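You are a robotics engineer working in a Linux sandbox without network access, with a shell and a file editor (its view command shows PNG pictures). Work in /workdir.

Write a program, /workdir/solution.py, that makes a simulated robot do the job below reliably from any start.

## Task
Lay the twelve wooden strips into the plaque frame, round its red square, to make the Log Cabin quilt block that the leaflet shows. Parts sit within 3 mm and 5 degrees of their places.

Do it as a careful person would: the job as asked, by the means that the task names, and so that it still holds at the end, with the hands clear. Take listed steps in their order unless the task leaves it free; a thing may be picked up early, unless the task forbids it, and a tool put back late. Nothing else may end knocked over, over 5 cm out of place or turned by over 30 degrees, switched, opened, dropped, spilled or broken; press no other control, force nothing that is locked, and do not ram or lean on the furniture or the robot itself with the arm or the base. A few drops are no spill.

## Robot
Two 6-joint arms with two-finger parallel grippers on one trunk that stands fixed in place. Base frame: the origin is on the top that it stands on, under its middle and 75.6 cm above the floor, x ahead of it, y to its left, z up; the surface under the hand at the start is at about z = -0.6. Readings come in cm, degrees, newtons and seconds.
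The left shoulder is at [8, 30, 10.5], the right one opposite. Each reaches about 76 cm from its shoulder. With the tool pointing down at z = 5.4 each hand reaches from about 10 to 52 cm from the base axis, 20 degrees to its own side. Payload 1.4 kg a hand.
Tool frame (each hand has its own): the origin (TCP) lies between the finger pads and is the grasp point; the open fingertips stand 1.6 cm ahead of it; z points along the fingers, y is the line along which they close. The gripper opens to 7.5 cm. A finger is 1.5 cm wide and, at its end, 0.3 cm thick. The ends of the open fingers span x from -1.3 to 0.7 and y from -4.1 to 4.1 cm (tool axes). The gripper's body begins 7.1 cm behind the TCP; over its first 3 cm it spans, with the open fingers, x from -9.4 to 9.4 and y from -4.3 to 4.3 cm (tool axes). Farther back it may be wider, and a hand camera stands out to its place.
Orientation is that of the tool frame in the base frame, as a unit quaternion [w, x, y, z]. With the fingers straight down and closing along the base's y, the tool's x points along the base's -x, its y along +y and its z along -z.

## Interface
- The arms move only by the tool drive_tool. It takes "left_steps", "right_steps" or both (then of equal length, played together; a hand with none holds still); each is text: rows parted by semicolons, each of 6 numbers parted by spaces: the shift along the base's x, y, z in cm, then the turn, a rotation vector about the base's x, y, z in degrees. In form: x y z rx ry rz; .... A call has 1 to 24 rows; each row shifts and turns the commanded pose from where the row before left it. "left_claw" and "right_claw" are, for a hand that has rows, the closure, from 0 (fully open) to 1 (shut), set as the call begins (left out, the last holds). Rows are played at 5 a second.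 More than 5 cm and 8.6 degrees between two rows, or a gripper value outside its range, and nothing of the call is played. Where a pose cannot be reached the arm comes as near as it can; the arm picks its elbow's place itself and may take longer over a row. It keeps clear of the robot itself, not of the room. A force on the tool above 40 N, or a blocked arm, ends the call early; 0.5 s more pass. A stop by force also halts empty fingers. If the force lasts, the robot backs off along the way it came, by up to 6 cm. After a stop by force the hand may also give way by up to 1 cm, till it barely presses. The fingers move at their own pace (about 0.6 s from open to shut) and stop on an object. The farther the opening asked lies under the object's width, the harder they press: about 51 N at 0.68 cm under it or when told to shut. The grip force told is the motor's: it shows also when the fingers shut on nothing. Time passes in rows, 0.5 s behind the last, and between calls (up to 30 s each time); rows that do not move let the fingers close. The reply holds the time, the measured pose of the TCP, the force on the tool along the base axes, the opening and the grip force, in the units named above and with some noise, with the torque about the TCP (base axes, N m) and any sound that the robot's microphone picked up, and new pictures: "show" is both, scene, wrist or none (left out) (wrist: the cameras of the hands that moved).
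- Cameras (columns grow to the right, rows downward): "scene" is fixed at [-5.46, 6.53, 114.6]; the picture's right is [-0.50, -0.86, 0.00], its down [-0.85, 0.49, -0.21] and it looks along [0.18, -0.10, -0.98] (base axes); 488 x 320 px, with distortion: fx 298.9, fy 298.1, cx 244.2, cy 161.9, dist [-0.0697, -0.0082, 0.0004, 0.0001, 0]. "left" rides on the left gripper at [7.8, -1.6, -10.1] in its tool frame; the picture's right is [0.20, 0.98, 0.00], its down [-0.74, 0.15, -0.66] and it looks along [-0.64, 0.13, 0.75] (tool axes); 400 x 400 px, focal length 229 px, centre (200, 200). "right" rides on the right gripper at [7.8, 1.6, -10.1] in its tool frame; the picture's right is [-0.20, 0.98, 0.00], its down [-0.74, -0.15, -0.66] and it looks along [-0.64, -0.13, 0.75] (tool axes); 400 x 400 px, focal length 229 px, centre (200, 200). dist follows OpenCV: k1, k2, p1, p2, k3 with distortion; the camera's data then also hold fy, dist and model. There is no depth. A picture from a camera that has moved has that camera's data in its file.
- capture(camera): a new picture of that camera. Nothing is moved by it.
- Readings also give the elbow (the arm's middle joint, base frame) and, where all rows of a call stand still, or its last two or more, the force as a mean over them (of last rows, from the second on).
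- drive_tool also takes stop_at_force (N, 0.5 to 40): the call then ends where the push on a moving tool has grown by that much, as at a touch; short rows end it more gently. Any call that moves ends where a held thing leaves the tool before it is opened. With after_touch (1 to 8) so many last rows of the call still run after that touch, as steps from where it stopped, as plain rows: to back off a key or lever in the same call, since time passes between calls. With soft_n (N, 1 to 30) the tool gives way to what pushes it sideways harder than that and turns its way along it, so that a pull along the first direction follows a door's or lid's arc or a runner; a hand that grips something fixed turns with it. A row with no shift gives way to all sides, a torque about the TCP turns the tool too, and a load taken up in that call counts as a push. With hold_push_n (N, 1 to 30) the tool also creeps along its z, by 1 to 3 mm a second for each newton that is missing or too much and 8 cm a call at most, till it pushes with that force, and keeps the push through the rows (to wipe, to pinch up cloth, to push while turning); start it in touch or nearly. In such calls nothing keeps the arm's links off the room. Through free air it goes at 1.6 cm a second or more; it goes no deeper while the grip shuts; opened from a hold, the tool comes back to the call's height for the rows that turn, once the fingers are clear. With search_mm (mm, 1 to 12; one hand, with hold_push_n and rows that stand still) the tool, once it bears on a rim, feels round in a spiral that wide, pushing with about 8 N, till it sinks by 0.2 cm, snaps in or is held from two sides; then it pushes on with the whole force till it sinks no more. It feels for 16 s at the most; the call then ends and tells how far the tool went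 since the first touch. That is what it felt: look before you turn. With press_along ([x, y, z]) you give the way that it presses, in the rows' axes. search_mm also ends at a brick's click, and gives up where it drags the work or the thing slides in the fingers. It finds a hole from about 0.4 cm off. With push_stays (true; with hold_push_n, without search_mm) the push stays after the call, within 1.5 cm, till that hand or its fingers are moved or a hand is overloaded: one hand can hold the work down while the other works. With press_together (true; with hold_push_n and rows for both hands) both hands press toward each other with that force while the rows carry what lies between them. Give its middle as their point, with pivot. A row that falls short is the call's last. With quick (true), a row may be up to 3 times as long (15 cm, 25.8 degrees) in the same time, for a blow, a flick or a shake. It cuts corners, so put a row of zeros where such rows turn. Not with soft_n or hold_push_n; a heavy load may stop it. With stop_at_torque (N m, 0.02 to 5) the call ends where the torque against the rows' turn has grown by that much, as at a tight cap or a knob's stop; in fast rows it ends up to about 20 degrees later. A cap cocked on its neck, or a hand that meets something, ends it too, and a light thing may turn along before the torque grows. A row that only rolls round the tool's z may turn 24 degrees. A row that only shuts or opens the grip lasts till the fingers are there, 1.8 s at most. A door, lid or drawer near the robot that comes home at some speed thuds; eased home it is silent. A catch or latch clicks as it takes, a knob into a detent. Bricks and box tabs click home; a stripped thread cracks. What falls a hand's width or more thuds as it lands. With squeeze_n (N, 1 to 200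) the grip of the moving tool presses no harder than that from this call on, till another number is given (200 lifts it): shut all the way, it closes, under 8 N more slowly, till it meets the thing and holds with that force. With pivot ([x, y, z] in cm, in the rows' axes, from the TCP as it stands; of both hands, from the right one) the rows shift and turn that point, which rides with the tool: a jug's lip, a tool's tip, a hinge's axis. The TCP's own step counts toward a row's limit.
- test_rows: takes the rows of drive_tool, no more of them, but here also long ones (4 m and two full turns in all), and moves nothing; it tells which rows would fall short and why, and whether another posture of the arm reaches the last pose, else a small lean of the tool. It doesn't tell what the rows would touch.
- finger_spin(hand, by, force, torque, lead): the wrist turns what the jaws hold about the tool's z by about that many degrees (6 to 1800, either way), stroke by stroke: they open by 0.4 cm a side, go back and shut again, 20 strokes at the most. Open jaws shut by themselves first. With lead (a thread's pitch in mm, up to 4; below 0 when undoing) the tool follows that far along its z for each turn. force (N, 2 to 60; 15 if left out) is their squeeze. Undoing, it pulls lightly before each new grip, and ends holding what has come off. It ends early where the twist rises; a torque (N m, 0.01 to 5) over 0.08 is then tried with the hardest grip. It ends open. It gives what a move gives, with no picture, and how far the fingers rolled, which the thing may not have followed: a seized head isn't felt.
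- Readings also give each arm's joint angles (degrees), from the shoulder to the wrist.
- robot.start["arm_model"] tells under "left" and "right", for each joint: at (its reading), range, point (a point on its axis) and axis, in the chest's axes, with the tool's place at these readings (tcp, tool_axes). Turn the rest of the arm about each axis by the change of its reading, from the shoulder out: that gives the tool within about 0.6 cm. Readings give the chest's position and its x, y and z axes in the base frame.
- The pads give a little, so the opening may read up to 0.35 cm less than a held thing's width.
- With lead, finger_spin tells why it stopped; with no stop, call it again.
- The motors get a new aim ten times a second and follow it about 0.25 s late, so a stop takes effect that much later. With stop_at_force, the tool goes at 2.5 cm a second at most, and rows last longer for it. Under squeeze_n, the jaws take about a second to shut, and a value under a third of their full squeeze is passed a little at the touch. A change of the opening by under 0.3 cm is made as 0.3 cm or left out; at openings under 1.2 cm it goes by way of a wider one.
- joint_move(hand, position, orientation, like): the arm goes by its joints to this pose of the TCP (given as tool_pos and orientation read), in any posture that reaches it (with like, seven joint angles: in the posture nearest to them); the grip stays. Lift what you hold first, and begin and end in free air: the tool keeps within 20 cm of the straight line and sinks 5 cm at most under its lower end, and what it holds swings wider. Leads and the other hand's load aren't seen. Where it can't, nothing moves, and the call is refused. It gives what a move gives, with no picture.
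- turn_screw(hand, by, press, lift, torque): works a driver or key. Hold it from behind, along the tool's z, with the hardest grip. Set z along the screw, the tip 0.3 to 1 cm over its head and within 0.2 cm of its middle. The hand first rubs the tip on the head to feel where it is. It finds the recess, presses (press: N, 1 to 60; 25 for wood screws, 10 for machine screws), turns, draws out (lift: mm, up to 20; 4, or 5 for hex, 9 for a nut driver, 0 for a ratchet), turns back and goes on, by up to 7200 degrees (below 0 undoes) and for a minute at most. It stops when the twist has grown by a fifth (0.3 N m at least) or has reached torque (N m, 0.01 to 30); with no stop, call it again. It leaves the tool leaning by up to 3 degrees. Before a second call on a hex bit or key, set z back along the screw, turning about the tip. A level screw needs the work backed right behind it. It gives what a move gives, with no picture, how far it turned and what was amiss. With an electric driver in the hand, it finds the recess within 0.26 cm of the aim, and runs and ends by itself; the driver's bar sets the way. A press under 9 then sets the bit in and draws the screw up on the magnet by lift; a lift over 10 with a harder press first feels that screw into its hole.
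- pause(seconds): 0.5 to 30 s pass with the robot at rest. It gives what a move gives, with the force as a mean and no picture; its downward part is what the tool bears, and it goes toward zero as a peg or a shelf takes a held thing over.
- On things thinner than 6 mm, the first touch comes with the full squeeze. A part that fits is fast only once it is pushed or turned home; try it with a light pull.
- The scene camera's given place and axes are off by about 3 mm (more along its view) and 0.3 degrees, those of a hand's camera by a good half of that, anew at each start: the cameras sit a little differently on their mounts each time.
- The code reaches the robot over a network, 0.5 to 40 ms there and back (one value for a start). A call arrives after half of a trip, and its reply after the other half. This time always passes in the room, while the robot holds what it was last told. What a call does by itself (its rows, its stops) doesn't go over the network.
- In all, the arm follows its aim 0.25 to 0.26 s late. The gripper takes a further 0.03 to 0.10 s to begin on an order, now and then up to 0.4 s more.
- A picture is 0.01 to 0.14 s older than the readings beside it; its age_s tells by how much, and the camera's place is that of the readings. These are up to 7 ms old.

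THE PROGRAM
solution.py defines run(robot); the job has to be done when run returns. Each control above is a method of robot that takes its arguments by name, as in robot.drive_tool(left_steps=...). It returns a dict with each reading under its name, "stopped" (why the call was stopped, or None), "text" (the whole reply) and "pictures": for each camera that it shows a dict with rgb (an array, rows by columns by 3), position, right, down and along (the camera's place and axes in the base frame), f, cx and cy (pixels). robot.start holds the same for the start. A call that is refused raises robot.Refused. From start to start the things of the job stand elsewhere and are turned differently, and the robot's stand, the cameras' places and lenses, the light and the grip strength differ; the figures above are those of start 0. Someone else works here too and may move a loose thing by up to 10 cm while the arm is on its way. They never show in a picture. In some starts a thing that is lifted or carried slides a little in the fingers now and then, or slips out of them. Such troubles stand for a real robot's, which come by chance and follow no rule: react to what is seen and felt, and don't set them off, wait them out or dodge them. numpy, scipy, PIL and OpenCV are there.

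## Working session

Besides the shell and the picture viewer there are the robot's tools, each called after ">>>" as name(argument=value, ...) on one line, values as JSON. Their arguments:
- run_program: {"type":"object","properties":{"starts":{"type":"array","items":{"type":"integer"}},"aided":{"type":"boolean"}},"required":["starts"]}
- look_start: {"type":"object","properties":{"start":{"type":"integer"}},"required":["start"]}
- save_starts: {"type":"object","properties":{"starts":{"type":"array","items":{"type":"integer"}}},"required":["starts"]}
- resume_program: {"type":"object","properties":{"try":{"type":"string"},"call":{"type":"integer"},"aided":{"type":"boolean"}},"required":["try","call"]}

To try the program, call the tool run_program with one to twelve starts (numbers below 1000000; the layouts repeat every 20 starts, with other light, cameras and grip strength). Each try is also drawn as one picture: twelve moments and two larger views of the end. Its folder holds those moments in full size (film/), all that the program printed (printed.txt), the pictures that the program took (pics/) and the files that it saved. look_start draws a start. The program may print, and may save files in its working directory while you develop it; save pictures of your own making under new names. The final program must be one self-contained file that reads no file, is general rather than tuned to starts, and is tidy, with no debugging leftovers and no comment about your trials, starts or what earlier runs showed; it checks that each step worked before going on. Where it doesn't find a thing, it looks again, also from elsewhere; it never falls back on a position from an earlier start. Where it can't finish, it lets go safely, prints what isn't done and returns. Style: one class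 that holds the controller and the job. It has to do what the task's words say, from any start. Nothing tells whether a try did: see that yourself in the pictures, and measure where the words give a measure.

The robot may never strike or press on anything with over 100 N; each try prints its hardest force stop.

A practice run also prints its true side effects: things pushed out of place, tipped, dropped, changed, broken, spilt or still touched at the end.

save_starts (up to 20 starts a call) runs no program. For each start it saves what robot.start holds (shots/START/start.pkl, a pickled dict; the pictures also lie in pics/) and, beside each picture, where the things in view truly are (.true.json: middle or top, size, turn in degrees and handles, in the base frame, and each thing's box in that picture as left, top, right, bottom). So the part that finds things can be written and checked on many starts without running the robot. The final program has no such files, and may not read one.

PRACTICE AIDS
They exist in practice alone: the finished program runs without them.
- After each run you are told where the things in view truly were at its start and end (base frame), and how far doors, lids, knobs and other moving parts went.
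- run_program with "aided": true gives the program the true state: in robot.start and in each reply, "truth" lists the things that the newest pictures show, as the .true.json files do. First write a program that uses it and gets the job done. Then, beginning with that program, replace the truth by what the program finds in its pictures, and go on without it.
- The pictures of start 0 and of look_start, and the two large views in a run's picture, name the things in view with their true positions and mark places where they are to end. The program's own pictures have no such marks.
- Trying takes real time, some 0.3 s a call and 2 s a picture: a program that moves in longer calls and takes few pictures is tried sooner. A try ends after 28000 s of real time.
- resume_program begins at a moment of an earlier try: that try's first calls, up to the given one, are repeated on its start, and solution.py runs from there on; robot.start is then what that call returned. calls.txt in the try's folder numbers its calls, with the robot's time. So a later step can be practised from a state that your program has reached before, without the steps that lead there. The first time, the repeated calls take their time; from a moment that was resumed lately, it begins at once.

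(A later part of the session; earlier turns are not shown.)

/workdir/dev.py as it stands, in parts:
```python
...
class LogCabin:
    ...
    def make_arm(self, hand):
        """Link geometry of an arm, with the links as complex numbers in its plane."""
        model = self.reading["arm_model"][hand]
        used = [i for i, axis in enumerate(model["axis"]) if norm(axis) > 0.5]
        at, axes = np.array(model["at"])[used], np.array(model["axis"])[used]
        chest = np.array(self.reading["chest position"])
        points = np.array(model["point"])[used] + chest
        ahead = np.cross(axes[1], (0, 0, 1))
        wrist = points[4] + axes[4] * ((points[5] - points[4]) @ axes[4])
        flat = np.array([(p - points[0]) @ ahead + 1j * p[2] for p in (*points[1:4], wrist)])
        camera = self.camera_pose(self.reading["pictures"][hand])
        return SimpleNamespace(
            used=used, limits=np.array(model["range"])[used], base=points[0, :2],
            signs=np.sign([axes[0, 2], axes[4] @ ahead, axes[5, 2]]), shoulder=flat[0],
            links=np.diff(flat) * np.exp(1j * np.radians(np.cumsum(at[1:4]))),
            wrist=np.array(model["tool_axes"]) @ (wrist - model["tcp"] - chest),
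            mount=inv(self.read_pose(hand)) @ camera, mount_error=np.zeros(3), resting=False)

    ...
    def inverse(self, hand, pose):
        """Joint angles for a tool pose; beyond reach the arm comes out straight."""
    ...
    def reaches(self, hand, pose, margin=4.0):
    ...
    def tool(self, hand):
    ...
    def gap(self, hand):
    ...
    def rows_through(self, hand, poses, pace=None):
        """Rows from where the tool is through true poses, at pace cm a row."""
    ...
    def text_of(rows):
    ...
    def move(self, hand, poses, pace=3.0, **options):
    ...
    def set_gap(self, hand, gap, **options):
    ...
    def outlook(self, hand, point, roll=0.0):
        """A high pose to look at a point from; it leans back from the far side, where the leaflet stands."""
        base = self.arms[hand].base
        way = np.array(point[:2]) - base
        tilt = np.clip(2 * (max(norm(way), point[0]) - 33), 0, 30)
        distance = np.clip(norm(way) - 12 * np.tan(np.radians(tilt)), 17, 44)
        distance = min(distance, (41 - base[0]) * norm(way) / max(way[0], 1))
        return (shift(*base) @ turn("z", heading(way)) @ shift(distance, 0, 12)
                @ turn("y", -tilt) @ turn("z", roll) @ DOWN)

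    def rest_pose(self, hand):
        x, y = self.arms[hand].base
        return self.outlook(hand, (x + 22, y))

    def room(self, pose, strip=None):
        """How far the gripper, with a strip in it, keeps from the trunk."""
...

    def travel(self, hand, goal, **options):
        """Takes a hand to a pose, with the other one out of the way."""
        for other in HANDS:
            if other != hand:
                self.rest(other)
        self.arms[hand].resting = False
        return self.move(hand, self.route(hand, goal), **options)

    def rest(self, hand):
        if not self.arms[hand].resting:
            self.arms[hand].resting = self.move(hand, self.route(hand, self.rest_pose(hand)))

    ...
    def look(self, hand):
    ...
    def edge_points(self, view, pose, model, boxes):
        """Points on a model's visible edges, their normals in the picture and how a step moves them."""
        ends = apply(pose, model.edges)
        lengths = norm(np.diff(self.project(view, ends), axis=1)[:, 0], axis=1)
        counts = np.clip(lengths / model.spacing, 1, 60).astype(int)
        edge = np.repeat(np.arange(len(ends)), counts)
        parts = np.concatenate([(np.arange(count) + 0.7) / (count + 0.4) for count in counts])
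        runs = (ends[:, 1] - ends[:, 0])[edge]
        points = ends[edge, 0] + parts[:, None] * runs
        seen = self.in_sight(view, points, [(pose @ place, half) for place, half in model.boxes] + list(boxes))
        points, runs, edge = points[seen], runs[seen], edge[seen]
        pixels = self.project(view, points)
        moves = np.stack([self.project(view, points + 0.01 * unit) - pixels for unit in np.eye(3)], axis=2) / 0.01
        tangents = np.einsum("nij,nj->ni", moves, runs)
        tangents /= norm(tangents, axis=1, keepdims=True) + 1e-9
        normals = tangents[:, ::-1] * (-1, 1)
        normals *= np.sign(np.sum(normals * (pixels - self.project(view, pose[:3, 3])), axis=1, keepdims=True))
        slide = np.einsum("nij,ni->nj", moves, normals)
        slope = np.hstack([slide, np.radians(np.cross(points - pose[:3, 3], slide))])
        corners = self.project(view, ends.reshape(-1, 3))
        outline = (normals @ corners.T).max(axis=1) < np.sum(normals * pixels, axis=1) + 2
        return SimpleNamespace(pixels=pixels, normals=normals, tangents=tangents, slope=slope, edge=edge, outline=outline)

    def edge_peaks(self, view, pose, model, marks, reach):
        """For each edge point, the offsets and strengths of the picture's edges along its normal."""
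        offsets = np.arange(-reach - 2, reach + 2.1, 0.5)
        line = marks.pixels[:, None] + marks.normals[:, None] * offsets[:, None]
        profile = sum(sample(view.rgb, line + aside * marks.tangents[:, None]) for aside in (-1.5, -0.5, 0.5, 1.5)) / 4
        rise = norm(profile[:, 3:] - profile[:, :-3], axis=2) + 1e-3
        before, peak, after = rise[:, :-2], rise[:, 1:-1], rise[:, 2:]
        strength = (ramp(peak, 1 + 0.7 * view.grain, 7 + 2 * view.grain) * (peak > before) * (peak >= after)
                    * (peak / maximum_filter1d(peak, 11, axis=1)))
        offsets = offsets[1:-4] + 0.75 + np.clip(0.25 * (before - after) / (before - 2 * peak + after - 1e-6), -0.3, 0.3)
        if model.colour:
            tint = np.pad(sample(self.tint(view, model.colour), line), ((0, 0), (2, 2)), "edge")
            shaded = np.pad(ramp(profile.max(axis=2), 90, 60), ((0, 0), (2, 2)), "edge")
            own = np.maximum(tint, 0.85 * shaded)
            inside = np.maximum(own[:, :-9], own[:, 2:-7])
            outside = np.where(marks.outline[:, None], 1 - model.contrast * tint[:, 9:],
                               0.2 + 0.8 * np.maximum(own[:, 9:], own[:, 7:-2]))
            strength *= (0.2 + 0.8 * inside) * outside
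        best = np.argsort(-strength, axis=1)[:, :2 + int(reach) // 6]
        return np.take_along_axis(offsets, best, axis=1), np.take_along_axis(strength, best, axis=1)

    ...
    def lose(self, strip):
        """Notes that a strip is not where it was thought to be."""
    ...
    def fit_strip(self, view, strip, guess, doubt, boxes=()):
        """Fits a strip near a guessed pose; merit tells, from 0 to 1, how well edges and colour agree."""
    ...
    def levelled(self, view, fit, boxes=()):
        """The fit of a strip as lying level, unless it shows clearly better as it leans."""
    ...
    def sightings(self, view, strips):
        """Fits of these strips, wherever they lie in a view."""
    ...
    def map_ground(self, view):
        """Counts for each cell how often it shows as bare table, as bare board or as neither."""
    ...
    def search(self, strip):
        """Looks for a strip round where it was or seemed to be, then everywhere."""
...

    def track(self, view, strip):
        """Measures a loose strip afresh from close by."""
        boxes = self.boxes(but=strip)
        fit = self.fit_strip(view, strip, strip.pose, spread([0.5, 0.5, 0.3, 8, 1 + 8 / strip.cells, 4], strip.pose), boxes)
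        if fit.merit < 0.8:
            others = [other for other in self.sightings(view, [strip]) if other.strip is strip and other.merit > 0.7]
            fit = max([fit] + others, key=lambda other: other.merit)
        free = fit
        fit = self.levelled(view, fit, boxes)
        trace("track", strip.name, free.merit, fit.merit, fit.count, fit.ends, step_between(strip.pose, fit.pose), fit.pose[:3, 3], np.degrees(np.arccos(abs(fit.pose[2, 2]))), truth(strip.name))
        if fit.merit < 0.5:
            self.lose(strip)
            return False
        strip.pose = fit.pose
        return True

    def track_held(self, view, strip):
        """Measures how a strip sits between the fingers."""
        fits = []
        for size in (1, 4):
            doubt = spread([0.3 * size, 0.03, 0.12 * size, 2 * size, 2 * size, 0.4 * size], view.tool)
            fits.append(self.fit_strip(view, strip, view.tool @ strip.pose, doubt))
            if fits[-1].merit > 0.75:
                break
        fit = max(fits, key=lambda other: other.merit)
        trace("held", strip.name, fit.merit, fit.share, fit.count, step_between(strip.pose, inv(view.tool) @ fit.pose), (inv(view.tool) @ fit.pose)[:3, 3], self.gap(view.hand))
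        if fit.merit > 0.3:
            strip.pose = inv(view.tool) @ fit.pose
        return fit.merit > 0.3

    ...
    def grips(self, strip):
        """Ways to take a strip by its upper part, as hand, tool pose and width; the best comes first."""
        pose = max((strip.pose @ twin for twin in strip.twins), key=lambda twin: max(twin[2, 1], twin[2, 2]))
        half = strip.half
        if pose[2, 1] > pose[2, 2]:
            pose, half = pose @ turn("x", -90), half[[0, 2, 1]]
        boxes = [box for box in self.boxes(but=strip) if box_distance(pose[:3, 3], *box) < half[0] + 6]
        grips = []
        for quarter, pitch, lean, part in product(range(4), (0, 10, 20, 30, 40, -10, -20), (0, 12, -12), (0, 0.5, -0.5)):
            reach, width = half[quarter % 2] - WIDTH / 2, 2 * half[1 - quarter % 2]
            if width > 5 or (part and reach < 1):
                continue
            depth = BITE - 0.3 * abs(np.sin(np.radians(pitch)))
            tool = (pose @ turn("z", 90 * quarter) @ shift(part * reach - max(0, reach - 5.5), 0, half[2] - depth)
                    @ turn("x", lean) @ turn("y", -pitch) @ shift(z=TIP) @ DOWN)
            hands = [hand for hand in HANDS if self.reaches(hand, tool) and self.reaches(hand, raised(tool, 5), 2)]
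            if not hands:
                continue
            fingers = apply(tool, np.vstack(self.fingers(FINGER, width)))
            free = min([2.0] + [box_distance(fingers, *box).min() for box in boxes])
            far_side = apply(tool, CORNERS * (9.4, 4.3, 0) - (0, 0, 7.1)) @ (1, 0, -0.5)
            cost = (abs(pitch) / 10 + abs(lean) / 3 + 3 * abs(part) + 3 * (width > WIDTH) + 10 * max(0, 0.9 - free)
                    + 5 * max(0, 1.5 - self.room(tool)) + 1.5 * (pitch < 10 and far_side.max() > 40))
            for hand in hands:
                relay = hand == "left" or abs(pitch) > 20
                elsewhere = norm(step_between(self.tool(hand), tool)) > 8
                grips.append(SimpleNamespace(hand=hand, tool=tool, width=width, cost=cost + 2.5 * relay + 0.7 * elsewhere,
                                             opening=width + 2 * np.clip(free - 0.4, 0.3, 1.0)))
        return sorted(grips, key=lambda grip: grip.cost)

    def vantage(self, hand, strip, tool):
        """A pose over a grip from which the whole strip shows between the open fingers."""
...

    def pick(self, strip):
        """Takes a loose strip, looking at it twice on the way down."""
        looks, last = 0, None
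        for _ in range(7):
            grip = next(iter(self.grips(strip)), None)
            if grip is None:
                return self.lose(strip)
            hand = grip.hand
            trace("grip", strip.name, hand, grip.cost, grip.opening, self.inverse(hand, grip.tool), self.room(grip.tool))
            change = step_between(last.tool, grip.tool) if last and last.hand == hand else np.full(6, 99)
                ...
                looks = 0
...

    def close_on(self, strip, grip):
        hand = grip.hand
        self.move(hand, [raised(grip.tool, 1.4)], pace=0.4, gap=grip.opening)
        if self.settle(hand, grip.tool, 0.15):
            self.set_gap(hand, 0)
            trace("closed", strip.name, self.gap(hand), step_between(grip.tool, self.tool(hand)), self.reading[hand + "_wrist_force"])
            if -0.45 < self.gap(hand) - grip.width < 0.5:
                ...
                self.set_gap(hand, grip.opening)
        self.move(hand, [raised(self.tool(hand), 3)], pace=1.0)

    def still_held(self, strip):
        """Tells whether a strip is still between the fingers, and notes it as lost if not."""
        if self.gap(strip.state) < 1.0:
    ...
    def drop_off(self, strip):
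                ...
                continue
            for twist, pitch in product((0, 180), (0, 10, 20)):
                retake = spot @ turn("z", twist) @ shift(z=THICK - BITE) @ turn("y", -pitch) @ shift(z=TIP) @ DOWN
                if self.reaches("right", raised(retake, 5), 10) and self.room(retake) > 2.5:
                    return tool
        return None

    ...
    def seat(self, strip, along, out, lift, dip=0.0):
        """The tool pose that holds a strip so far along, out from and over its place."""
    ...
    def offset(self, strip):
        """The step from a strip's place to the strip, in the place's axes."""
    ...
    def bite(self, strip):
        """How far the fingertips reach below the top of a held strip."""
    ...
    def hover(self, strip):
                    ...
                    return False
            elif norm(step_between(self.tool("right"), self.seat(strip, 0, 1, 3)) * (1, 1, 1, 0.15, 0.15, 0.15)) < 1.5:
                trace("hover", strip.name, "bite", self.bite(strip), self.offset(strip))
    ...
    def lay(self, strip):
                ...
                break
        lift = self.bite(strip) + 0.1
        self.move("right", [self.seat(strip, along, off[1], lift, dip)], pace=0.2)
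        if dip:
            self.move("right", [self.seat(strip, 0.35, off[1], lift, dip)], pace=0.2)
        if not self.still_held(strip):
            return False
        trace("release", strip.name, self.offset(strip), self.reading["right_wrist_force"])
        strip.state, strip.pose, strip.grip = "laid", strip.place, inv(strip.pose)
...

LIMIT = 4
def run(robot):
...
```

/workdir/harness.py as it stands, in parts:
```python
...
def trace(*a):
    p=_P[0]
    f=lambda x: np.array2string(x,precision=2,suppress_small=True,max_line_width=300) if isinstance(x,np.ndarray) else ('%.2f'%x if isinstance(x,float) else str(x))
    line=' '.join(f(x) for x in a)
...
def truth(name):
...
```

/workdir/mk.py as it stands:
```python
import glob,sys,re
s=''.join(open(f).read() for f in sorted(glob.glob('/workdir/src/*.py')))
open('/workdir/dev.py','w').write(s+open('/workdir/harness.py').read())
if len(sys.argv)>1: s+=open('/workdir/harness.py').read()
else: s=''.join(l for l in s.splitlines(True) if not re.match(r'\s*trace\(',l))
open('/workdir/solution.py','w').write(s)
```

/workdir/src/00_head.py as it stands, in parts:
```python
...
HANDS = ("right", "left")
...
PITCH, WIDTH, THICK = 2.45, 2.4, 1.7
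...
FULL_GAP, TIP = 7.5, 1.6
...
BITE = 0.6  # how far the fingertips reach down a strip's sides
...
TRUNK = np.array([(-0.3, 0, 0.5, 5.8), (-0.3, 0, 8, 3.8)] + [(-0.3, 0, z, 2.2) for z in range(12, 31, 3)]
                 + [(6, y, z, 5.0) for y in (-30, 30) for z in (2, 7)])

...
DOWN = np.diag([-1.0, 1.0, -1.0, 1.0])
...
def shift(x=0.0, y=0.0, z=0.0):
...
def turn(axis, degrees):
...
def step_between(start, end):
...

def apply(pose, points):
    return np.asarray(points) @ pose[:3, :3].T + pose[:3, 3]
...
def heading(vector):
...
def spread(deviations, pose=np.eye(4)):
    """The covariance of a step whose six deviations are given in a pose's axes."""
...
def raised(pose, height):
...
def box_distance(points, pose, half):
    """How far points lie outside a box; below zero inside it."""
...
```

```bash
cd /workdir && python3 - <<'E'
def sub(p,a,b,n=1):
    s=open(p).read(); assert a in s,(p,a); open(p,'w').write(s.replace(a,b,n))
def between(p,a,b,new):
    s=open(p).read(); i=s.index(a); k=s.index(b,i) if b else len(s); open(p,'w').write(s[:i]+new+s[k:])
open('ed.py','w').write('''def sub(p,a,b,n=1):
    p=_f(p); s=open(p).read(); assert a in s,(p,a); open(p,'w').write(s.replace(a,b,n))
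def between(p,a,b,new):
    p=_f(p); s=open(p).read(); i=s.index(a); k=s.index(b,i) if b else len(s); open(p,'w').write(s[:i]+new+s[k:])
def _f(p):
    import glob; return glob.glob(f'/workdir/src/{p}*.py')[0]
''')
from ed import *
sub('10','resting=False)','resting=False, refused=[])')
sub('10','(x + 22, y))','(x + 19, y + 12 * np.sign(y)))')
between('10','    def travel','    def rest(','''    def make_way(self, hand):
        self.rest(HANDS[1 - HANDS.index(hand)])

    def travel(self, hand, goal, **options):
        """Takes a hand to a pose, with the other one out of the way."""
        self.make_way(hand)
        self.arms[hand].resting = False
        return self.move(hand, self.route(hand, goal), **options)

    def allowed(self, hand, goal):
        """Asks the robot whether a hand can get to a pose, and a little lower."""
        refused = self.arms[hand].refused
        if any(distance(pose, goal) < 2 for pose in refused):
            return False
        self.make_way(hand)
        route = self.route(hand, goal)
        rows = self.rows_through(hand, route[::1 + len(route) // 23] + [raised(goal, -0.5)])
        reply = self.robot.test_rows(**{hand + "_steps": self.text_of(rows)})
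        if hand + " hand would fall short" in reply:
            trace("refused", hand, goal[:3, 3], reply["text"])
            refused.append(goal)
            return False
        return True

''')
sub('10','''        distance = np.clip(norm(way) - 12 * np.tan(np.radians(tilt)), 17, 44)
        distance = min(distance, (41 - base[0]) * norm(way) / max(way[0], 1))
        return (shift(*base) @ turn("z", heading(way)) @ shift(distance, 0, 12)''','''        radius = np.clip(norm(way) - 12 * np.tan(np.radians(tilt)), 17, 44)
        radius = min(radius, (41 - base[0]) * norm(way) / max(way[0], 1))
        return (shift(*base) @ turn("z", heading(way)) @ shift(radius, 0, 12)''')
sub('00','def apply(pose','''def distance(first, second):
    """How far two poses are apart, six degrees counting as a centimetre."""
    return norm(step_between(first, second) / (1, 1, 1, 6, 6, 6))


def apply(pose''')
sub('00','for z in (2, 7)]','for z in (2, 7, 11)]')
# shading counts only on side faces
sub('20','''        return SimpleNamespace(pixels=pixels, normals=normals, tangents=tangents, slope=slope, edge=edge, outline=outline)''',
'''        up = pose[:3, abs(pose[2, :3]).argmax()]
        on_top = ((ends[edge] - pose[:3, 3]) @ up * up[2] > 0).all(axis=1)
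        return SimpleNamespace(pixels=pixels, normals=normals, tangents=tangents, slope=slope, edge=edge,
                               outline=outline, by_side=~(outline & on_top))''')
sub('20','0.85 * shaded)','shaded * np.where(marks.by_side, 0.85, 0.3)[:, None])')
between('40','    def track(self','    def track_held','''    def track(self, view, strip):
        """Measures a loose strip afresh from close by."""
        boxes = self.boxes(but=strip)
        fit = self.fit_strip(view, strip, strip.pose, spread([0.5, 0.5, 0.3, 8, 1 + 8 / strip.cells, 4], strip.pose), boxes)
        if fit.merit < 0.8:
            others = [other for other in self.sightings(view, [strip]) if other.strip is strip and other.merit > 0.7]
            fit = max([fit] + others, key=lambda other: other.merit)
        free = fit
        fit = self.levelled(view, fit, boxes)
        pose = min((fit.pose @ twin for twin in strip.twins), key=lambda twin: distance(twin, strip.pose))
        trace("track", strip.name, free.merit, fit.merit, fit.count, fit.ends, step_between(strip.pose, pose), fit.pose[:3, 3], np.degrees(np.arccos(abs(fit.pose[2, 2]))), truth(strip.name))
        if fit.merit < 0.5:
            self.lose(strip)
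            return False
        strip.pose = pose
        return True

    def track_neighbours(self, view, strip):
        for other in self.strips:
            if other.state == "loose" and other is not strip and box_distance(strip.pose[:3, 3], other.pose, other.half) < 5:
                doubt = spread([0.5, 0.5, 0.3, 3, 2, 2], other.pose)
                fit = self.fit_strip(view, other, other.pose, doubt, self.boxes(but=other))
                if fit.merit > 0.6:
                    other.pose = fit.pose

''')
between('40','    def track_held',None,'''    def track_held(self, view, strip, sizes=(0.15, 1, 4)):
        """Measures how a strip sits between the fingers; it has slid only if that fits clearly better."""
        best = None
        for size in sizes:
            doubt = spread([0.25 * size, 0.02, 0.12 * size, 2 * size, 1.5 * size, 0.3 * size], view.tool)
            fit = self.fit_strip(view, strip, view.tool @ strip.pose, doubt)
            trace("held", strip.name, size, fit.merit, float(fit.share), fit.count, step_between(strip.pose, inv(view.tool) @ fit.pose), (inv(view.tool) @ fit.pose)[:3, 3], self.gap(view.hand))
            if best is None or fit.merit > best.merit + 0.15:
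                best = fit
            if best.merit > 0.7:
                break
        if best.merit > 0.3:
            strip.pose = inv(view.tool) @ best.pose
        return best.merit > 0.3

''')
between('50','    def pick(','    def close_on','''    def best_grip(self, strip):
        grip = next((grip for grip in self.grips(strip)[:60] if self.allowed(grip.hand, grip.tool)), None)
        trace("grip", strip.name, grip and (grip.hand, round(grip.cost, 1), grip.opening), grip and self.inverse(grip.hand, grip.tool))
        return grip

    def pick(self, strip):
        """Takes a loose strip, unless the two looks on the way down show it elsewhere than thought."""
        grip = self.best_grip(strip)
        if grip is None:
            return self.lose(strip)
        hand = grip.hand
        self.travel(hand, self.vantage(hand, strip, grip.tool), gap=FULL_GAP)
        for leeway, height in ((4.0, 2.2), (1.3, 1.4)):
            view = self.look(hand)
            if not self.track(view, strip):
                return None
            self.track_neighbours(view, strip)
            self.map_ground(view)
            planned, grip = grip, self.best_grip(strip)
            if grip is None or grip.hand != hand or distance(planned.tool, grip.tool) > leeway:
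                return None
            self.move(hand, [raised(grip.tool, height)], pace=height / 3, gap=FULL_GAP if height > 2 else grip.opening)
        return self.close_on(strip, grip)

''')
sub('50','''        self.move(hand, [raised(grip.tool, 1.4)], pace=0.4, gap=grip.opening)
''','')
sub('50','''        self.move(hand, [raised(self.tool(hand), 3)], pace=1.0)
''','''        self.move(hand, [raised(self.tool(hand), 3)], pace=1.0)
        if strip.state == hand and self.still_held(strip):
            self.track_held(self.look(hand), strip, (1, 4))
''')
sub('50','elsewhere = norm(step_between(self.tool(hand), tool)) > 8','elsewhere = distance(self.tool(hand), tool) > 9')
sub('50','''            for twist, pitch in product((0, 180), (0, 10, 20)):
                retake = spot @ turn("z", twist) @ shift(z=THICK - BITE) @ turn("y", -pitch) @ shift(z=TIP) @ DOWN
                if self.reaches("right", raised(retake, 5), 10) and self.room(retake) > 2.5:
                    return tool
''','''            retakes = [spot @ turn("z", twist) @ shift(z=THICK - BITE) @ turn("y", -pitch) @ shift(z=TIP) @ DOWN
                       for twist, pitch in product((0, 180), (0, 10, 20))]
            if (any(self.reaches("right", raised(retake, 5), 10) and self.room(retake) > 3 for retake in retakes)
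                    and self.allowed(hand, tool)):
                return tool
''')
sub('60','''norm(step_between(self.tool("right"), self.seat(strip, 0, 1, 3)) * (1, 1, 1, 0.15, 0.15, 0.15)) < 1.5''','''distance(self.tool("right"), self.seat(strip, 0, 1, 3)) < 1.5''')
sub('60','''        lift = self.bite(strip) + 0.1
''','''        lift = self.bite(strip) + 0.1
        VA, VB = np.random.default_rng(int(abs(off[0]) * 1e6)).integers(2, size=2)
        off[1] += 0.15 * VB
''')
sub('60','''        trace("release", strip.name, self.offset(strip)''','''        if VA: self.set_gap("right", 0, squeeze_n=3)
        trace("release", strip.name, VA, VB, self.gap("right"), self.offset(strip)''')
sub('50','self.set_gap(hand, 0)\n','self.set_gap(hand, 0, squeeze_n=200)\n')
sub('90','LIMIT = 4','LIMIT = 12')
E
sed -i "s/isinstance(x,float)/isinstance(x,(float,np.floating))/" harness.py; python3 mk.py dbg
```

```text
(no output)
```

>>> run_program(starts=[0,5,10,14,15,2], aided=true)

```text
start 0: the program ran to its end; ended at 800 s after 539 calls; force stops 0; side effects: none; picture: runs/007_start0/film.png
truly, at the start (base frame, cm): plaque frame middle [23.7, -18.2, 1.1], turned -94.0 degrees; short cream strip middle [21.9, 9.0, 1.1], turned -21.0 degrees; long cream strip middle [17.4, -43.2, 1.1], turned -126.0 degrees; short teal strip middle [2.5, 9.8, 0.3], turned 32.0 degrees; long teal strip middle [-2.3, -49.2, 0.3], turned 83.0 degrees; short yellow strip middle [34.8, -33.9, 0.8], turned -171.0 degrees; long yellow strip middle [36.7, 2.7, 1.1], turned -6.0 degrees; short blue strip middle [16.9, -36.5, 1.1], turned -6.0 degrees; long blue strip middle [30.8, -43.9, 1.1], turned -6.0 degrees; short orange strip middle [22.2, 4.2, 1.1], turned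 -6.0 degrees; long orange strip middle [30.2, -51.7, 1.1], turned 0.0 degrees; short purple strip middle [33.7, -3.0, 1.1], turned -6.0 degrees; long purple strip middle [33.7, 9.1, 1.1], turned -6.0 degrees; doll quilt middle [40.9, 25.3, 1.5], its own corners [[38.6, 29.2, -0.5], [30.9, 16.7, 0.7], [46.0, 15.9, -0.5], [43.3, 34.0, 0.0]], 28% lying open; second strip board middle [24.2, -43.3, -0.2], turned -96.0 degrees; first strip board middle [28.8, 3.5, -0.2], turned -96.0 degrees
truly, at the end (base frame, cm): plaque frame middle [23.7, -18.2, 1.1], turned -94.0 degrees; short cream strip middle [23.5, -20.6, 1.9], turned 176.0 degrees; long cream strip middle [21.2, -19.2, 1.9], turned -94.0 degrees; short teal strip middle [22.7, -15.6, 1.9], turned -5.0 degrees; long teal strip middle [26.1, -18.4, 1.9], turned -95.0 degrees; short yellow strip middle [23.2, -23.0, 1.9], turned 175.0 degrees; long yellow strip middle [18.7, -19.0, 1.9], turned 85.0 degrees; short blue strip middle [22.8, -13.2, 1.9], turned -5.0 degrees; long blue strip middle [28.5, -18.6, 1.9], turned 85.0 degrees; short orange strip middle [23.0, -25.5, 1.9], turned 175.0 degrees; long orange strip middle [16.2, -18.8, 1.9], turned 85.0 degrees; short purple strip middle [23.0, -10.8, 1.9], turned 175.0 degrees; long purple strip middle [30.9, -18.7, 1.9], turned 85.0 degrees; second strip board middle [24.2, -43.3, -0.2], turned -96.0 degrees; doll quilt middle [40.9, 25.3, 1.5], its own corners [[38.6, 29.2, -0.5], [30.9, 16.7, 0.7], [46.0, 15.9, -0.5], [43.3, 34.0, 0.0]], 28% lying open; log cabin leaflet middle [52.2, -20.8, 12.7], turned -94.0 degrees

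start 5: the program ran to its end; ended at 363 s after 311 calls; force stops 0; side effects: none; picture: runs/007_start5/film.png
truly, at the start (base frame, cm): plaque frame middle [37.6, -12.2, 0.9], turned -87.0 degrees; short cream strip middle [24.6, 3.1, 0.9], turned 7.0 degrees; long cream strip middle [30.6, -37.5, 0.9], turned 7.0 degrees; short teal strip middle [15.5, 10.7, 0.1], turned 13.0 degrees; long teal strip middle [19.6, -42.9, 0.1], turned 179.0 degrees; short yellow strip middle [49.3, -29.2, 0.9], turned 7.0 degrees; long yellow strip middle [43.2, 11.3, 0.9], turned 7.0 degrees; short blue strip middle [37.6, -32.3, 0.9], turned 101.0 degrees; long blue strip middle [41.8, -45.4, 0.9], turned 98.0 degrees; short orange strip middle [28.7, 9.6, 0.9], turned 7.0 degrees; long orange strip middle [49.9, -45.0, 0.9], turned -49.0 degrees; short purple strip middle [41.5, 5.1, 0.9], turned 7.0 degrees; long purple strip middle [38.9, 16.9, 0.9], turned 7.0 degrees; doll quilt middle [42.5, 34.3, 1.4], its own corners [[39.4, 37.6, -0.6], [34.6, 23.7, 0.6], [49.5, 26.2, -0.6], [42.9, 43.3, -0.2]], 28% lying open; second strip board middle [40.9, -36.3, -0.3], turned -83.0 degrees; first strip board middle [35.4, 10.4, -0.3], turned -83.0 degrees
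truly, at the end (base frame, cm): plaque frame middle [37.6, -12.2, 0.9], turned -87.0 degrees; short cream strip middle [37.7, -14.6, 1.7], turned 3.0 degrees; long cream strip middle [35.2, -13.5, 1.7], turned 93.0 degrees; short teal strip middle [36.3, -9.8, 1.7], turned 3.0 degrees; long teal strip middle [40.0, -12.0, 1.7], turned -87.0 degrees; short yellow strip middle [37.9, -17.0, 1.7], turned 3.0 degrees; long yellow strip middle [22.2, -9.1, 0.1], turned -89.0 degrees; short blue strip middle [37.6, -32.3, 0.9], turned 101.0 degrees; long blue strip middle [41.8, -45.4, 0.9], turned 98.0 degrees; short orange strip middle [28.7, 9.6, 0.9], turned 7.0 degrees; long orange strip middle [49.9, -45.0, 0.9], turned -49.0 degrees; short purple strip middle [41.5, 5.1, 0.9], turned 7.0 degrees; long purple strip middle [38.9, 16.9, 0.9], turned 7.0 degrees; second strip board middle [40.9, -36.3, -0.3], turned -83.0 degrees; doll quilt middle [42.5, 34.3, 1.4], its own corners [[39.4, 37.6, -0.6], [34.6, 23.7, 0.6], [49.5, 26.2, -0.6], [42.9, 43.3, -0.2]], 28% lying open; first strip board middle [35.4, 10.4, -0.3], turned -83.0 degrees
Not done: long yellow

start 10: the program ran to its end; ended at 590 s after 461 calls; force stops 0; side effects: none; picture: runs/007_start10/film.png
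truly, at the start (base frame, cm): plaque frame middle [36.4, -16.5, 1.5], turned -88.0 degrees; short cream strip middle [31.9, 0.2, 1.5], turned 21.0 degrees; long cream strip middle [35.0, -52.6, 0.7], turned -31.0 degrees; short teal strip middle [14.7, 16.7, 0.7], turned -88.0 degrees; short yellow strip middle [45.2, -35.4, 1.5], turned -1.0 degrees; long yellow strip middle [44.7, 5.6, 1.5], turned -1.0 degrees; short blue strip middle [28.2, -35.1, 1.5], turned -1.0 degrees; long blue strip middle [37.8, -40.2, 1.5], turned -9.0 degrees; short orange strip middle [27.5, 13.1, 1.5], turned 111.0 degrees; long orange strip middle [41.3, -47.4, 1.5], turned -1.0 degrees; short purple strip middle [42.2, -0.4, 1.5], turned -1.0 degrees; long purple strip middle [41.1, 11.6, 1.5], turned -1.0 degrees; doll quilt middle [47.1, 28.5, 2.0], its own corners [[44.5, 32.1, 0.0], [37.8, 19.0, 1.2], [52.9, 19.5, 0.0], [48.7, 37.3, 0.4]], 28% lying open; second strip board middle [36.0, -41.3, 0.3], turned -91.0 degrees; log cabin leaflet middle [61.8, -18.2, 13.1], turned -91.0 degrees; first strip board middle [36.8, 5.7, 0.3], turned -91.0 degrees
truly, at the end (base frame, cm): plaque frame middle [36.4, -16.5, 1.5], turned -88.0 degrees; short cream strip middle [36.5, -18.9, 2.3], turned 92.0 degrees; long cream strip middle [34.0, -17.8, 2.3], turned 92.0 degrees; short teal strip middle [35.1, -14.1, 2.3], turned -178.0 degrees; long teal strip middle [38.8, -16.4, 2.3], turned -88.0 degrees; short yellow strip middle [36.6, -21.4, 2.3], turned 2.0 degrees; long yellow strip middle [31.6, -17.9, 2.3], turned -88.0 degrees; short blue strip middle [35.0, -11.7, 2.3], turned 2.0 degrees; long blue strip middle [41.3, -16.4, 2.3], turned 92.0 degrees; short orange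 strip middle [36.7, -23.8, 2.3], turned 2.0 degrees; long orange strip middle [29.1, -18.0, 2.3], turned 92.0 degrees; short purple strip middle [34.9, -9.3, 2.3], turned 2.0 degrees; long purple strip middle [43.7, -16.3, 2.3], turned -88.0 degrees; second strip board middle [36.0, -41.3, 0.3], turned -91.0 degrees; doll quilt middle [47.1, 28.5, 2.0], its own corners [[44.5, 32.1, 0.0], [37.8, 19.0, 1.2], [52.9, 19.5, 0.0], [48.7, 37.3, 0.4]], 28% lying open; first strip board middle [36.8, 5.7, 0.3], turned -91.0 degrees

start 14: the program ran to its end; ended at 817 s after 652 calls; force stops 0; side effects: none; picture: runs/007_start14/film.png
truly, at the start (base frame, cm): plaque frame middle [31.9, -18.2, 1.1], turned -85.0 degrees; long cream strip middle [40.0, -51.8, 0.7], turned 172.0 degrees; short teal strip middle [11.3, 12.5, 0.3], turned -147.0 degrees; long teal strip middle [23.0, -51.1, 1.0], turned 46.0 degrees; short yellow strip middle [43.5, -35.3, 1.1], turned 0.0 degrees; long yellow strip middle [42.1, 5.7, 1.1], turned 0.0 degrees; short blue strip middle [26.4, -35.4, 1.1], turned 0.0 degrees; long blue strip middle [41.0, -41.3, 1.1], turned 0.0 degrees; short orange strip middle [27.5, 5.7, 1.1], turned 0.0 degrees; long orange strip middle [39.8, -47.3, 1.1], turned 0.0 degrees; short purple strip middle [40.1, -2.6, 1.1], turned -1.0 degrees; long purple strip middle [37.9, 13.3, 1.1], turned -6.0 degrees; doll quilt middle [43.9, 28.6, 1.5], its own corners [[41.3, 32.2, -0.5], [34.9, 19.0, 0.7], [50.0, 19.8, -0.5], [45.4, 37.5, 0.0]], 28% lying open; second strip board middle [34.3, -41.3, -0.2], turned -90.0 degrees; log cabin leaflet middle [59.5, -20.3, 12.7], turned -91.0 degrees; first strip board middle [34.2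, 5.7, -0.2], turned -90.0 degrees
truly, at the end (base frame, cm): plaque frame middle [31.9, -18.1, 1.1], turned -85.0 degrees; short cream strip middle [32.2, -20.5, 1.9], turned 95.0 degrees; long cream strip middle [29.6, -19.5, 1.9], turned -85.0 degrees; short teal strip middle [30.5, -15.7, 1.9], turned 5.0 degrees; long teal strip middle [34.4, -17.8, 1.9], turned 96.0 degrees; short yellow strip middle [32.4, -22.9, 1.9], turned 5.0 degrees; long yellow strip middle [27.2, -19.6, 1.9], turned 95.0 degrees; short blue strip middle [30.4, -13.2, 1.9], turned 5.0 degrees; long blue strip middle [36.9, -17.5, 1.9], turned 95.0 degrees; short orange strip middle [32.6, -25.3, 1.9], turned 5.0 degrees; long orange strip middle [24.8, -19.7, 1.9], turned 95.0 degrees; short purple strip middle [40.1, -2.6, 1.1], turned -1.0 degrees; long purple strip middle [37.9, 13.3, 1.1], turned -6.0 degrees; second strip board middle [34.3, -41.3, -0.2], turned -90.0 degrees; doll quilt middle [43.9, 28.6, 1.5], its own corners [[41.3, 32.2, -0.5], [34.9, 19.0, 0.7], [50.0, 19.8, -0.5], [45.4, 37.5, 0.0]], 28% lying open; log cabin leaflet middle [59.5, -20.3, 12.7], turned -91.0 degrees
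Not done: long orange

start 15: the program ran to its end; ended at 877 s after 759 calls; force stops 0; side effects: none; picture: runs/007_start15/film.png
truly, at the start (base frame, cm): plaque frame middle [26.6, -21.2, 1.4], turned -91.0 degrees; short cream strip middle [15.0, -4.7, 1.0], turned 2.0 degrees; long cream strip middle [22.4, -46.1, 1.4], turned 137.0 degrees; short teal strip middle [8.9, 2.9, 0.6], turned 44.0 degrees; long teal strip middle [0.6, -48.2, 0.6], turned -3.0 degrees; short yellow strip middle [34.4, -36.5, 1.1], turned -173.0 degrees; long yellow strip middle [38.6, -0.1, 1.4], turned -3.0 degrees; short blue strip middle [20.8, -40.3, 1.4], turned -3.0 degrees; long blue strip middle [35.1, -47.0, 1.4], turned -3.0 degrees; short orange strip middle [23.9, 0.6, 1.4], turned -3.0 degrees; long orange strip middle [34.2, -58.2, 1.2], turned 128.0 degrees; short purple strip middle [33.1, -5.5, 1.4], turned 164.0 degrees; long purple strip middle [35.2, 6.0, 1.4], turned -3.0 degrees; doll quilt middle [41.6, 22.7, 1.8], its own corners [[39.1, 26.4, -0.2], [32.0, 13.5, 1.0], [47.2, 13.5, -0.2], [43.5, 31.5, 0.3]], 28% lying open; second strip board middle [28.4, -46.7, 0.2], turned -93.0 degrees; first strip board middle [30.6, 0.2, 0.2], turned -93.0 degrees
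truly, at the end (base frame, cm): plaque frame middle [26.7, -21.2, 1.4], turned -91.0 degrees; short cream strip middle [26.7, -23.6, 2.2], turned 179.0 degrees; long cream strip middle [24.2, -22.3, 2.2], turned -91.0 degrees; short teal strip middle [25.5, -18.7, 2.2], turned -1.0 degrees; long teal strip middle [29.1, -21.2, 2.2], turned -91.0 degrees; short yellow strip middle [26.7, -26.0, 2.2], turned 179.0 degrees; long yellow strip middle [21.8, -22.2, 2.2], turned 89.0 degrees; short blue strip middle [25.6, -16.2, 2.2], turned -1.0 degrees; long blue strip middle [31.6, -21.2, 2.2], turned 89.0 degrees; short orange strip middle [26.7, -28.5, 2.2], turned 180.0 degrees; long orange strip middle [19.4, -21.8, 2.2], turned -91.0 degrees; short purple strip middle [33.1, -5.5, 1.4], turned 164.0 degrees; long purple strip middle [35.2, 6.0, 1.4], turned -3.0 degrees; second strip board middle [28.4, -46.7, 0.2], turned -93.0 degrees; doll quilt middle [41.6, 22.7, 1.8], its own corners [[39.1, 26.4, -0.2], [32.0, 13.5, 1.0], [47.2, 13.5, -0.2], [43.5, 31.5, 0.3]], 28% lying open; log cabin leaflet middle [55.0, -24.4, 13.0], turned -93.0 degrees
Not done: long orange

start 2: the program ran to its end; ended at 593 s after 461 calls; force stops 0; side effects: none; picture: runs/007_start2/film.png
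truly, at the start (base frame, cm): plaque frame middle [34.0, -15.3, 1.5], turned -84.0 degrees; short cream strip middle [29.5, 2.3, 1.5], turned -135.0 degrees; long cream strip middle [27.8, -41.8, 1.5], turned 119.0 degrees; short teal strip middle [14.1, 18.9, 0.7], turned 104.0 degrees; short yellow strip middle [47.3, -32.5, 1.5], turned 13.0 degrees; long yellow strip middle [41.9, 8.1, 1.5], turned 7.0 degrees; short blue strip middle [35.4, -30.4, 1.1], turned -163.0 degrees; long blue strip middle [46.2, -38.9, 1.5], turned 13.0 degrees; short orange strip middle [27.4, 6.3, 1.5], turned 7.0 degrees; long orange strip middle [43.7, -50.5, 1.3], turned 46.0 degrees; short purple strip middle [40.2, 1.8, 1.5], turned 7.0 degrees; long purple strip middle [40.7, 12.9, 1.5], turned -180.0 degrees; doll quilt middle [41.0, 31.1, 1.9], its own corners [[37.9, 34.3, -0.1], [33.2, 20.4, 1.1], [48.1, 23.0, -0.1], [41.4, 40.1, 0.4]], 28% lying open; second strip board middle [39.6, -40.3, 0.2], turned -77.0 degrees; first strip board middle [34.0, 7.1, 0.2], turned -83.0 degrees; log cabin leaflet middle [62.2, -13.1, 13.1], turned -83.0 degrees
truly, at the end (base frame, cm): plaque frame middle [34.0, -15.3, 1.5], turned -84.0 degrees; short cream strip middle [34.2, -17.7, 2.3], turned 96.0 degrees; long cream strip middle [31.7, -16.7, 2.3], turned -84.0 degrees; short teal strip middle [32.5, -12.9, 2.3], turned 6.0 degrees; long teal strip middle [36.4, -15.0, 2.3], turned -84.0 degrees; short yellow strip middle [34.4, -20.1, 2.3], turned 6.0 degrees; long yellow strip middle [29.2, -17.0, 2.3], turned 95.0 degrees; short blue strip middle [32.2, -10.6, 2.3], turned -174.0 degrees; long blue strip middle [38.8, -14.8, 2.3], turned 96.0 degrees; short orange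 strip middle [34.6, -22.6, 2.3], turned 6.0 degrees; long orange strip middle [26.8, -17.3, 2.3], turned 96.0 degrees; short purple strip middle [31.9, -8.2, 2.3], turned 6.0 degrees; long purple strip middle [41.2, -14.5, 2.3], turned 96.0 degrees; second strip board middle [39.6, -40.3, 0.2], turned -77.0 degrees; doll quilt middle [41.0, 31.1, 1.9], its own corners [[37.9, 34.3, -0.1], [33.2, 20.4, 1.1], [48.1, 23.0, -0.1], [41.4, 40.1, 0.4]], 28% lying open; first strip board middle [34.0, 7.1, 0.2], turned -83.0 degrees
```

```bash
cd /workdir && cat > rel.py <<'E'
import re,glob,sys,numpy as np
np.set_printoptions(precision=2,suppress=True,linewidth=200)
R=[]
vec=lambda s:np.array(s.split(),float)
for f in sorted(glob.glob(f'runs/{sys.argv[1]}*/trace.txt')):
    cur=None
    for l in open(f):
        m=re.search(r'\] release (\w+ \w+) (\d) (\d) ([\d.]+) \[([^\]]*)\]',l)
        if m: cur=(m[1],int(m[2]),int(m[3]),vec(m[5]),float(m[4]))
        m=re.search(r'\] laid (\w+ \w+) [^\[]*\[([^\]]*)\] free [^\[]*\[([^\]]*)\].*t(\d+)>',l)
        if m and cur: R.append((f.split('/')[1],*cur,vec(m[2]),int(m[4]))); cur=None
for a in(0,1,2):
  for b in(0,1,2):
    r=[x for x in R if x[2:4]==(a,b)]
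    if not r: continue
    print(a,b,len(r),'gap',np.mean([x[5] for x in r]).round(2),'rms d',np.sqrt(np.mean([(x[6]-x[4])[[0,1,5]]**2 for x in r],0)),'mean end',np.mean([x[6][[0,1]] for x in r],0),'hung',sum(x[7]>1 for x in r))
    if len(sys.argv)>2:
      for x in r: print('    ',x[0][9:],x[1],x[4][:3],(x[6]-x[4])[[0,1,5]],x[7] or '')
E
python3 rel.py 007 v; sed -n '/STEP long yellow right/,$p' runs/007_start5/trace.txt | head -8 | cut -c1-200;  for s in 14 15; do sed -n '/release long orange/,$p' runs/007_start$s/trace.txt | grep -v -E "settle|frame" | head -12 | cut -c1-220; done; tail -qn1 runs/007*/trace.txt
```

```text
0 0 18 gap 2.28 rms d [0.11 0.22 3.26] mean end [-0.05  0.1 ] hung 0
     0 long teal [-0.02 -0.01  0.59] [ 0.07  0.13 -1.31] 
     0 long blue [-0.06 -0.02  1.01] [-0.09 -0.01  0.13] 
     0 short purple [ 0.19 -0.14  0.67] [-0.06  0.12  0.33] 
     10 short cream [-0.02 -0.03  0.83] [-0.27  0.29 11.49] 
     10 long cream [ 0.02 -0.09  1.  ] [-0.1   0.67  6.53] 
     14 short cream [-0.13  0.07  1.09] [0.06 0.12 1.46] 
     14 short teal [-0.06 -0.07  0.7 ] [-0.01 -0.02  0.18] 
     14 short yellow [-0.04 -0.    0.78] [-0.01  0.16  2.35] 
     14 long blue [-0.03 -0.1   1.08] [-0.03  0.2   0.5 ] 
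     15 long teal [-0.02 -0.08  0.76] [-0.03  0.11 -0.55] 
     15 long orange [ 0.05 -0.08  1.37] [-0.06  0.03  0.41] 
     2 long cream [ 0.03 -0.01  0.64] [-0.04 -0.04  0.32] 
     2 long teal [ 0.03 -0.07  1.01] [-0.23  0.15  1.27] 
     2 short yellow [-0.04 -0.13  0.75] [0.13 0.29 0.87] 
     2 long yellow [ 0.   -0.02  0.86] [-0.12  0.32 -0.76] 
     2 long blue [-0.01 -0.04  0.96] [ 0.01  0.05 -0.36] 
     2 long orange [ 0.18 -0.13  0.98] [-0.03  0.12 -0.07] 
     5 short cream [-0.07 -0.09  0.74] [-0.11  0.1   1.84] 
0 1 16 gap 2.28 rms d [0.15 0.12 0.86] mean end [-0.    0.03] hung 1
     0 long yellow [0.02 0.01 0.86] [ 0.03 -0.01 -0.4 ] 
     0 long orange [ 0.53 -0.17  1.04] [-0.14  0.25  0.08] 
     0 long purple [-0.01  0.08  0.92] [-0.24 -0.01 -1.08] 3
     10 long teal [ 0.06 -0.01  0.87] [-0.03  0.03 -0.14] 
     10 short yellow [-0.1  0.1  0.9] [-0.02  0.13  2.33] 
     10 long yellow [ 0.02 -0.06  0.75] [-0.11 -0.04  0.23] 
     10 short purple [ 0.22 -0.03  1.31] [ 0.15 -0.08  0.34] 
     10 long purple [0.1  0.07 0.77] [-0.06 -0.06  0.49] 
     14 long teal [0.03 0.04 0.93] [0.11 0.28 0.11] 
     14 short orange [0.01 0.11 1.6 ] [-0.46 -0.16  0.76] 
     15 short cream [-0.08  0.05  0.8 ] [-0.11  0.05  1.83] 
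     15 long blue [ 0.03 -0.09  1.04] [-0.1   0.1  -0.38] 
     2 short blue [-0.03 -0.04  0.8 ] [-0.05  0.05  0.23] 
     2 short orange [-0.11 -0.12  1.04] [ 0.05  0.07 -0.2 ] 
     2 short purple [0.11 0.01 0.76] [ 0.07 -0.07 -0.53] 
     5 short yellow [0.02 0.01 0.51] [ 0.01 -0.05  0.37] 
1 0 17 gap 2.37 rms d [0.1  0.15 2.03] mean end [0.03 0.03] hung 0
     0 short cream [-0.03  0.    0.81] [-0.23  0.3   5.08] 
     0 long cream [ 0.   -0.05  0.8 ] [ 0.08  0.04 -0.34] 
     0 short teal [ 0.   -0.02  0.99] [ 0.21  0.21 -0.87] 
     0 short yellow [-0.07 -0.11  0.79] [-0.02  0.09 -1.04] 
     0 short blue [ 0.11 -0.1   1.03] [ 0.1   0.39 -2.06] 
     10 short teal [ 0.05 -0.    0.99] [-0.01  0.06  3.7 ] 
     10 short blue [ 0.03 -0.07  0.96] [ 0.03  0.03 -0.54] 
     10 long blue [-0.01 -0.04  1.07] [-0.03  0.   -0.12] 
     14 long cream [-0.01  0.01  0.63] [-0.1   0.17  4.83] 
     14 short blue [ 0.08 -0.1   1.1 ] [-0.07  0.    0.06] 
     14 long orange [ 0.21 -0.05  0.95] [-0.02 -0.11  0.1 ] 
     15 long cream [-0.01  0.01  1.04] [0.02 0.01 0.2 ] 
     15 short blue [ 0.05 -0.04  0.97] [-0.01 -0.07  0.14] 
     15 short orange [-0.03 -0.14  0.88] [0.04 0.12 0.22] 
     2 long purple [ 0.2  -0.15  0.85] [-0.15  0.12 -0.31] 
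     5 short teal [ 0.01 -0.07  0.64] [ 0.11  0.14 -0.68] 
     5 long teal [ 0.02 -0.03  1.04] [-0.1   0.03 -0.18] 
1 1 10 gap 2.36 rms d [0.13 0.09 2.29] mean end [-0.05  0.03] hung 0
     0 short orange [ 0.   -0.06  0.9 ] [0.04 0.01 0.65] 
     10 short orange [-0.08 -0.01  1.12] [-0.06  0.02  0.03] 
     10 long orange [ 0.28 -0.12  0.82] [-0.03  0.01 -0.24] 
     14 long yellow [-0.03 -0.03  0.91] [ 0.04 -0.01  0.05] 
     15 short teal [-0.01 -0.    0.79] [-0.25  0.2   5.94] 
     15 short yellow [-0.06 -0.06  0.77] [-0.12  0.11  0.71] 
     15 long yellow [ 0.05 -0.01  1.02] [0.01 0.05 1.56] 
     2 short cream [-0.04  0.04  0.75] [-0.16  0.18 -3.23] 
     2 short teal [ 0.03 -0.01  0.86] [-0.24  0.02  1.  ] 
     5 long cream [ 0.1  -0.01  0.6 ] [ 0.05 -0.04  1.57] 
[c406 p110] release long orange 1 0 2.37 [ 0.21 -0.05  0.95  0.33 -0.02  0.1 ] [-0.4, 0.5, -0.9]
[c408 p110] STEP long orange laid
[c410 p111] laid long orange 0.32 0.56 136 2 [ 0.19 -0.16  0.01  0.    0.03  0.2 ] free 0.40 0.72 [-0.18  0.11  0.91  2.97  0.38  0.2 ] <[24.8, -19.7, 1.9] y95.0 t0>
[c410 p111] NUDGE long orange [0.32 0.95 0.  ] [ 0 -1  0] 1.03 True
[c417 p112] laid long orange 0.36 0.61 137 2 [ 0.18 -0.16  0.01  0.01  0.03  0.32] free 0.42 0.76 [-0.19  0.12  0.93  3.24  0.26  0.28] <[24.8, -19.7, 1.9] y95.0 t0>
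[c417 p112] NUDGE long orange [0.45 0.95 0.  ] [ 0 -1  0] 1.06 True
[c424 p113] laid long orange 0.35 0.58 137 2 [ 0.18 -0.17  0.01  0.    0.03  0.13] free 0.43 0.75 [-0.2   0.12  0.97  3.28  0.41  0.14] <[24.8, -19.7, 1.9] y95.0 t0>
[c424 p113] NUDGE long orange [0.23 0.95 0.  ] [ 0 -1  0] 1.04 True
[c431 p114] laid long orange 0.33 0.56 136 2 [ 0.2  -0.16  0.    0.01  0.03  0.16] free 0.42 0.76 [-0.21  0.13  0.98  2.91  0.53  0.05] <[24.8, -19.7, 1.9] y95.0 t0>
[c431 p114] NUDGE long orange [0.08 0.95 0.  ] [ 0 -1  0] 1.03 True
[c438 p115] laid long orange 0.34 0.56 137 2 [ 0.2  -0.15  0.    0.01  0.03  0.2 ] free 0.42 0.75 [-0.21  0.12  0.96  2.75  0.55  0.03] <[24.8, -19.7, 1.9] y95.0 t0>
[c438 p115] NUDGE long orange [0.05 0.95 0.  ] [ 0 -1  0] 1.02 True
[c456 p145] release long orange 0 0 2.30 [ 0.05 -0.08  1.37  0.1  -0.1  -0.33] [-2.0, -0.2, 0.7]
[c458 p145] STEP long orange laid
[c460 p146] laid long orange 0.27 0.50 130 2 [-0.01 -0.05  0.    0.03  0.01  0.08] free 0.39 0.67 [0.03 0.19 1.12 2.19 1.31 0.08] <[19.4, -21.9, 2.2] y-91.0 t0>
[c460 p146] NUDGE long orange [0.14 0.95 0.  ] [ 0 -1  0] 1.08 True
[c467 p147] laid long orange 0.38 0.60 132 2 [ 0.46 -0.15  0.01 -0.01 -0.01  0.34] free 0.44 0.76 [0.07 0.17 1.06 3.74 1.17 0.07] <[19.4, -21.8, 2.2] y-91.0 t0>
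[c467 p147] NUDGE long orange [0.12 0.95 0.  ] [ 0 -1  0] 1.09 True
[c474 p148] laid long orange 0.38 0.60 132 2 [ 0.46 -0.14  0.01 -0.01 -0.    0.17] free 0.45 0.78 [0.13 0.15 0.99 4.02 0.76 0.1 ] <[19.4, -21.8, 2.2] y-91.0 t0>
[c474 p148] NUDGE long orange [0.16 0.95 0.  ] [ 0 -1  0] 1.07 True
[c481 p149] laid long orange 0.37 0.58 132 2 [ 0.48 -0.14  0.01 -0.01 -0.01  0.11] free 0.44 0.77 [ 0.08  0.16  1.08  3.99  1.23 -0.08] <[19.4, -21.8, 2.2] y-91.0 t0>
[c481 p149] NUDGE long orange [-0.14  0.95  0.  ] [ 0 -1  0] 1.08 True
[c488 p150] laid long orange 0.37 0.57 132 2 [ 0.49 -0.15  0.01 -0.01 -0.01 -0.01] free 0.45 0.77 [ 0.07  0.17  1.07  3.62  1.37 -0.24] <[19.4, -21.8, 2.2] y-91.0 t0>
[c488 p150] NUDGE long orange [-0.39  0.95  0.  ] [ 0 -1  0] 1.09 True
[c539 p147] real 636.85 cpu 23.11
[c461 p123] real 466.78 cpu 16.23
[c652 p177] real 617.13 cpu 24.00
[c759 p205] real 687.42 cpu 31.00
[c461 p124] real 490.05 cpu 17.74
[c311 p100] real 271.85 cpu 15.75
```

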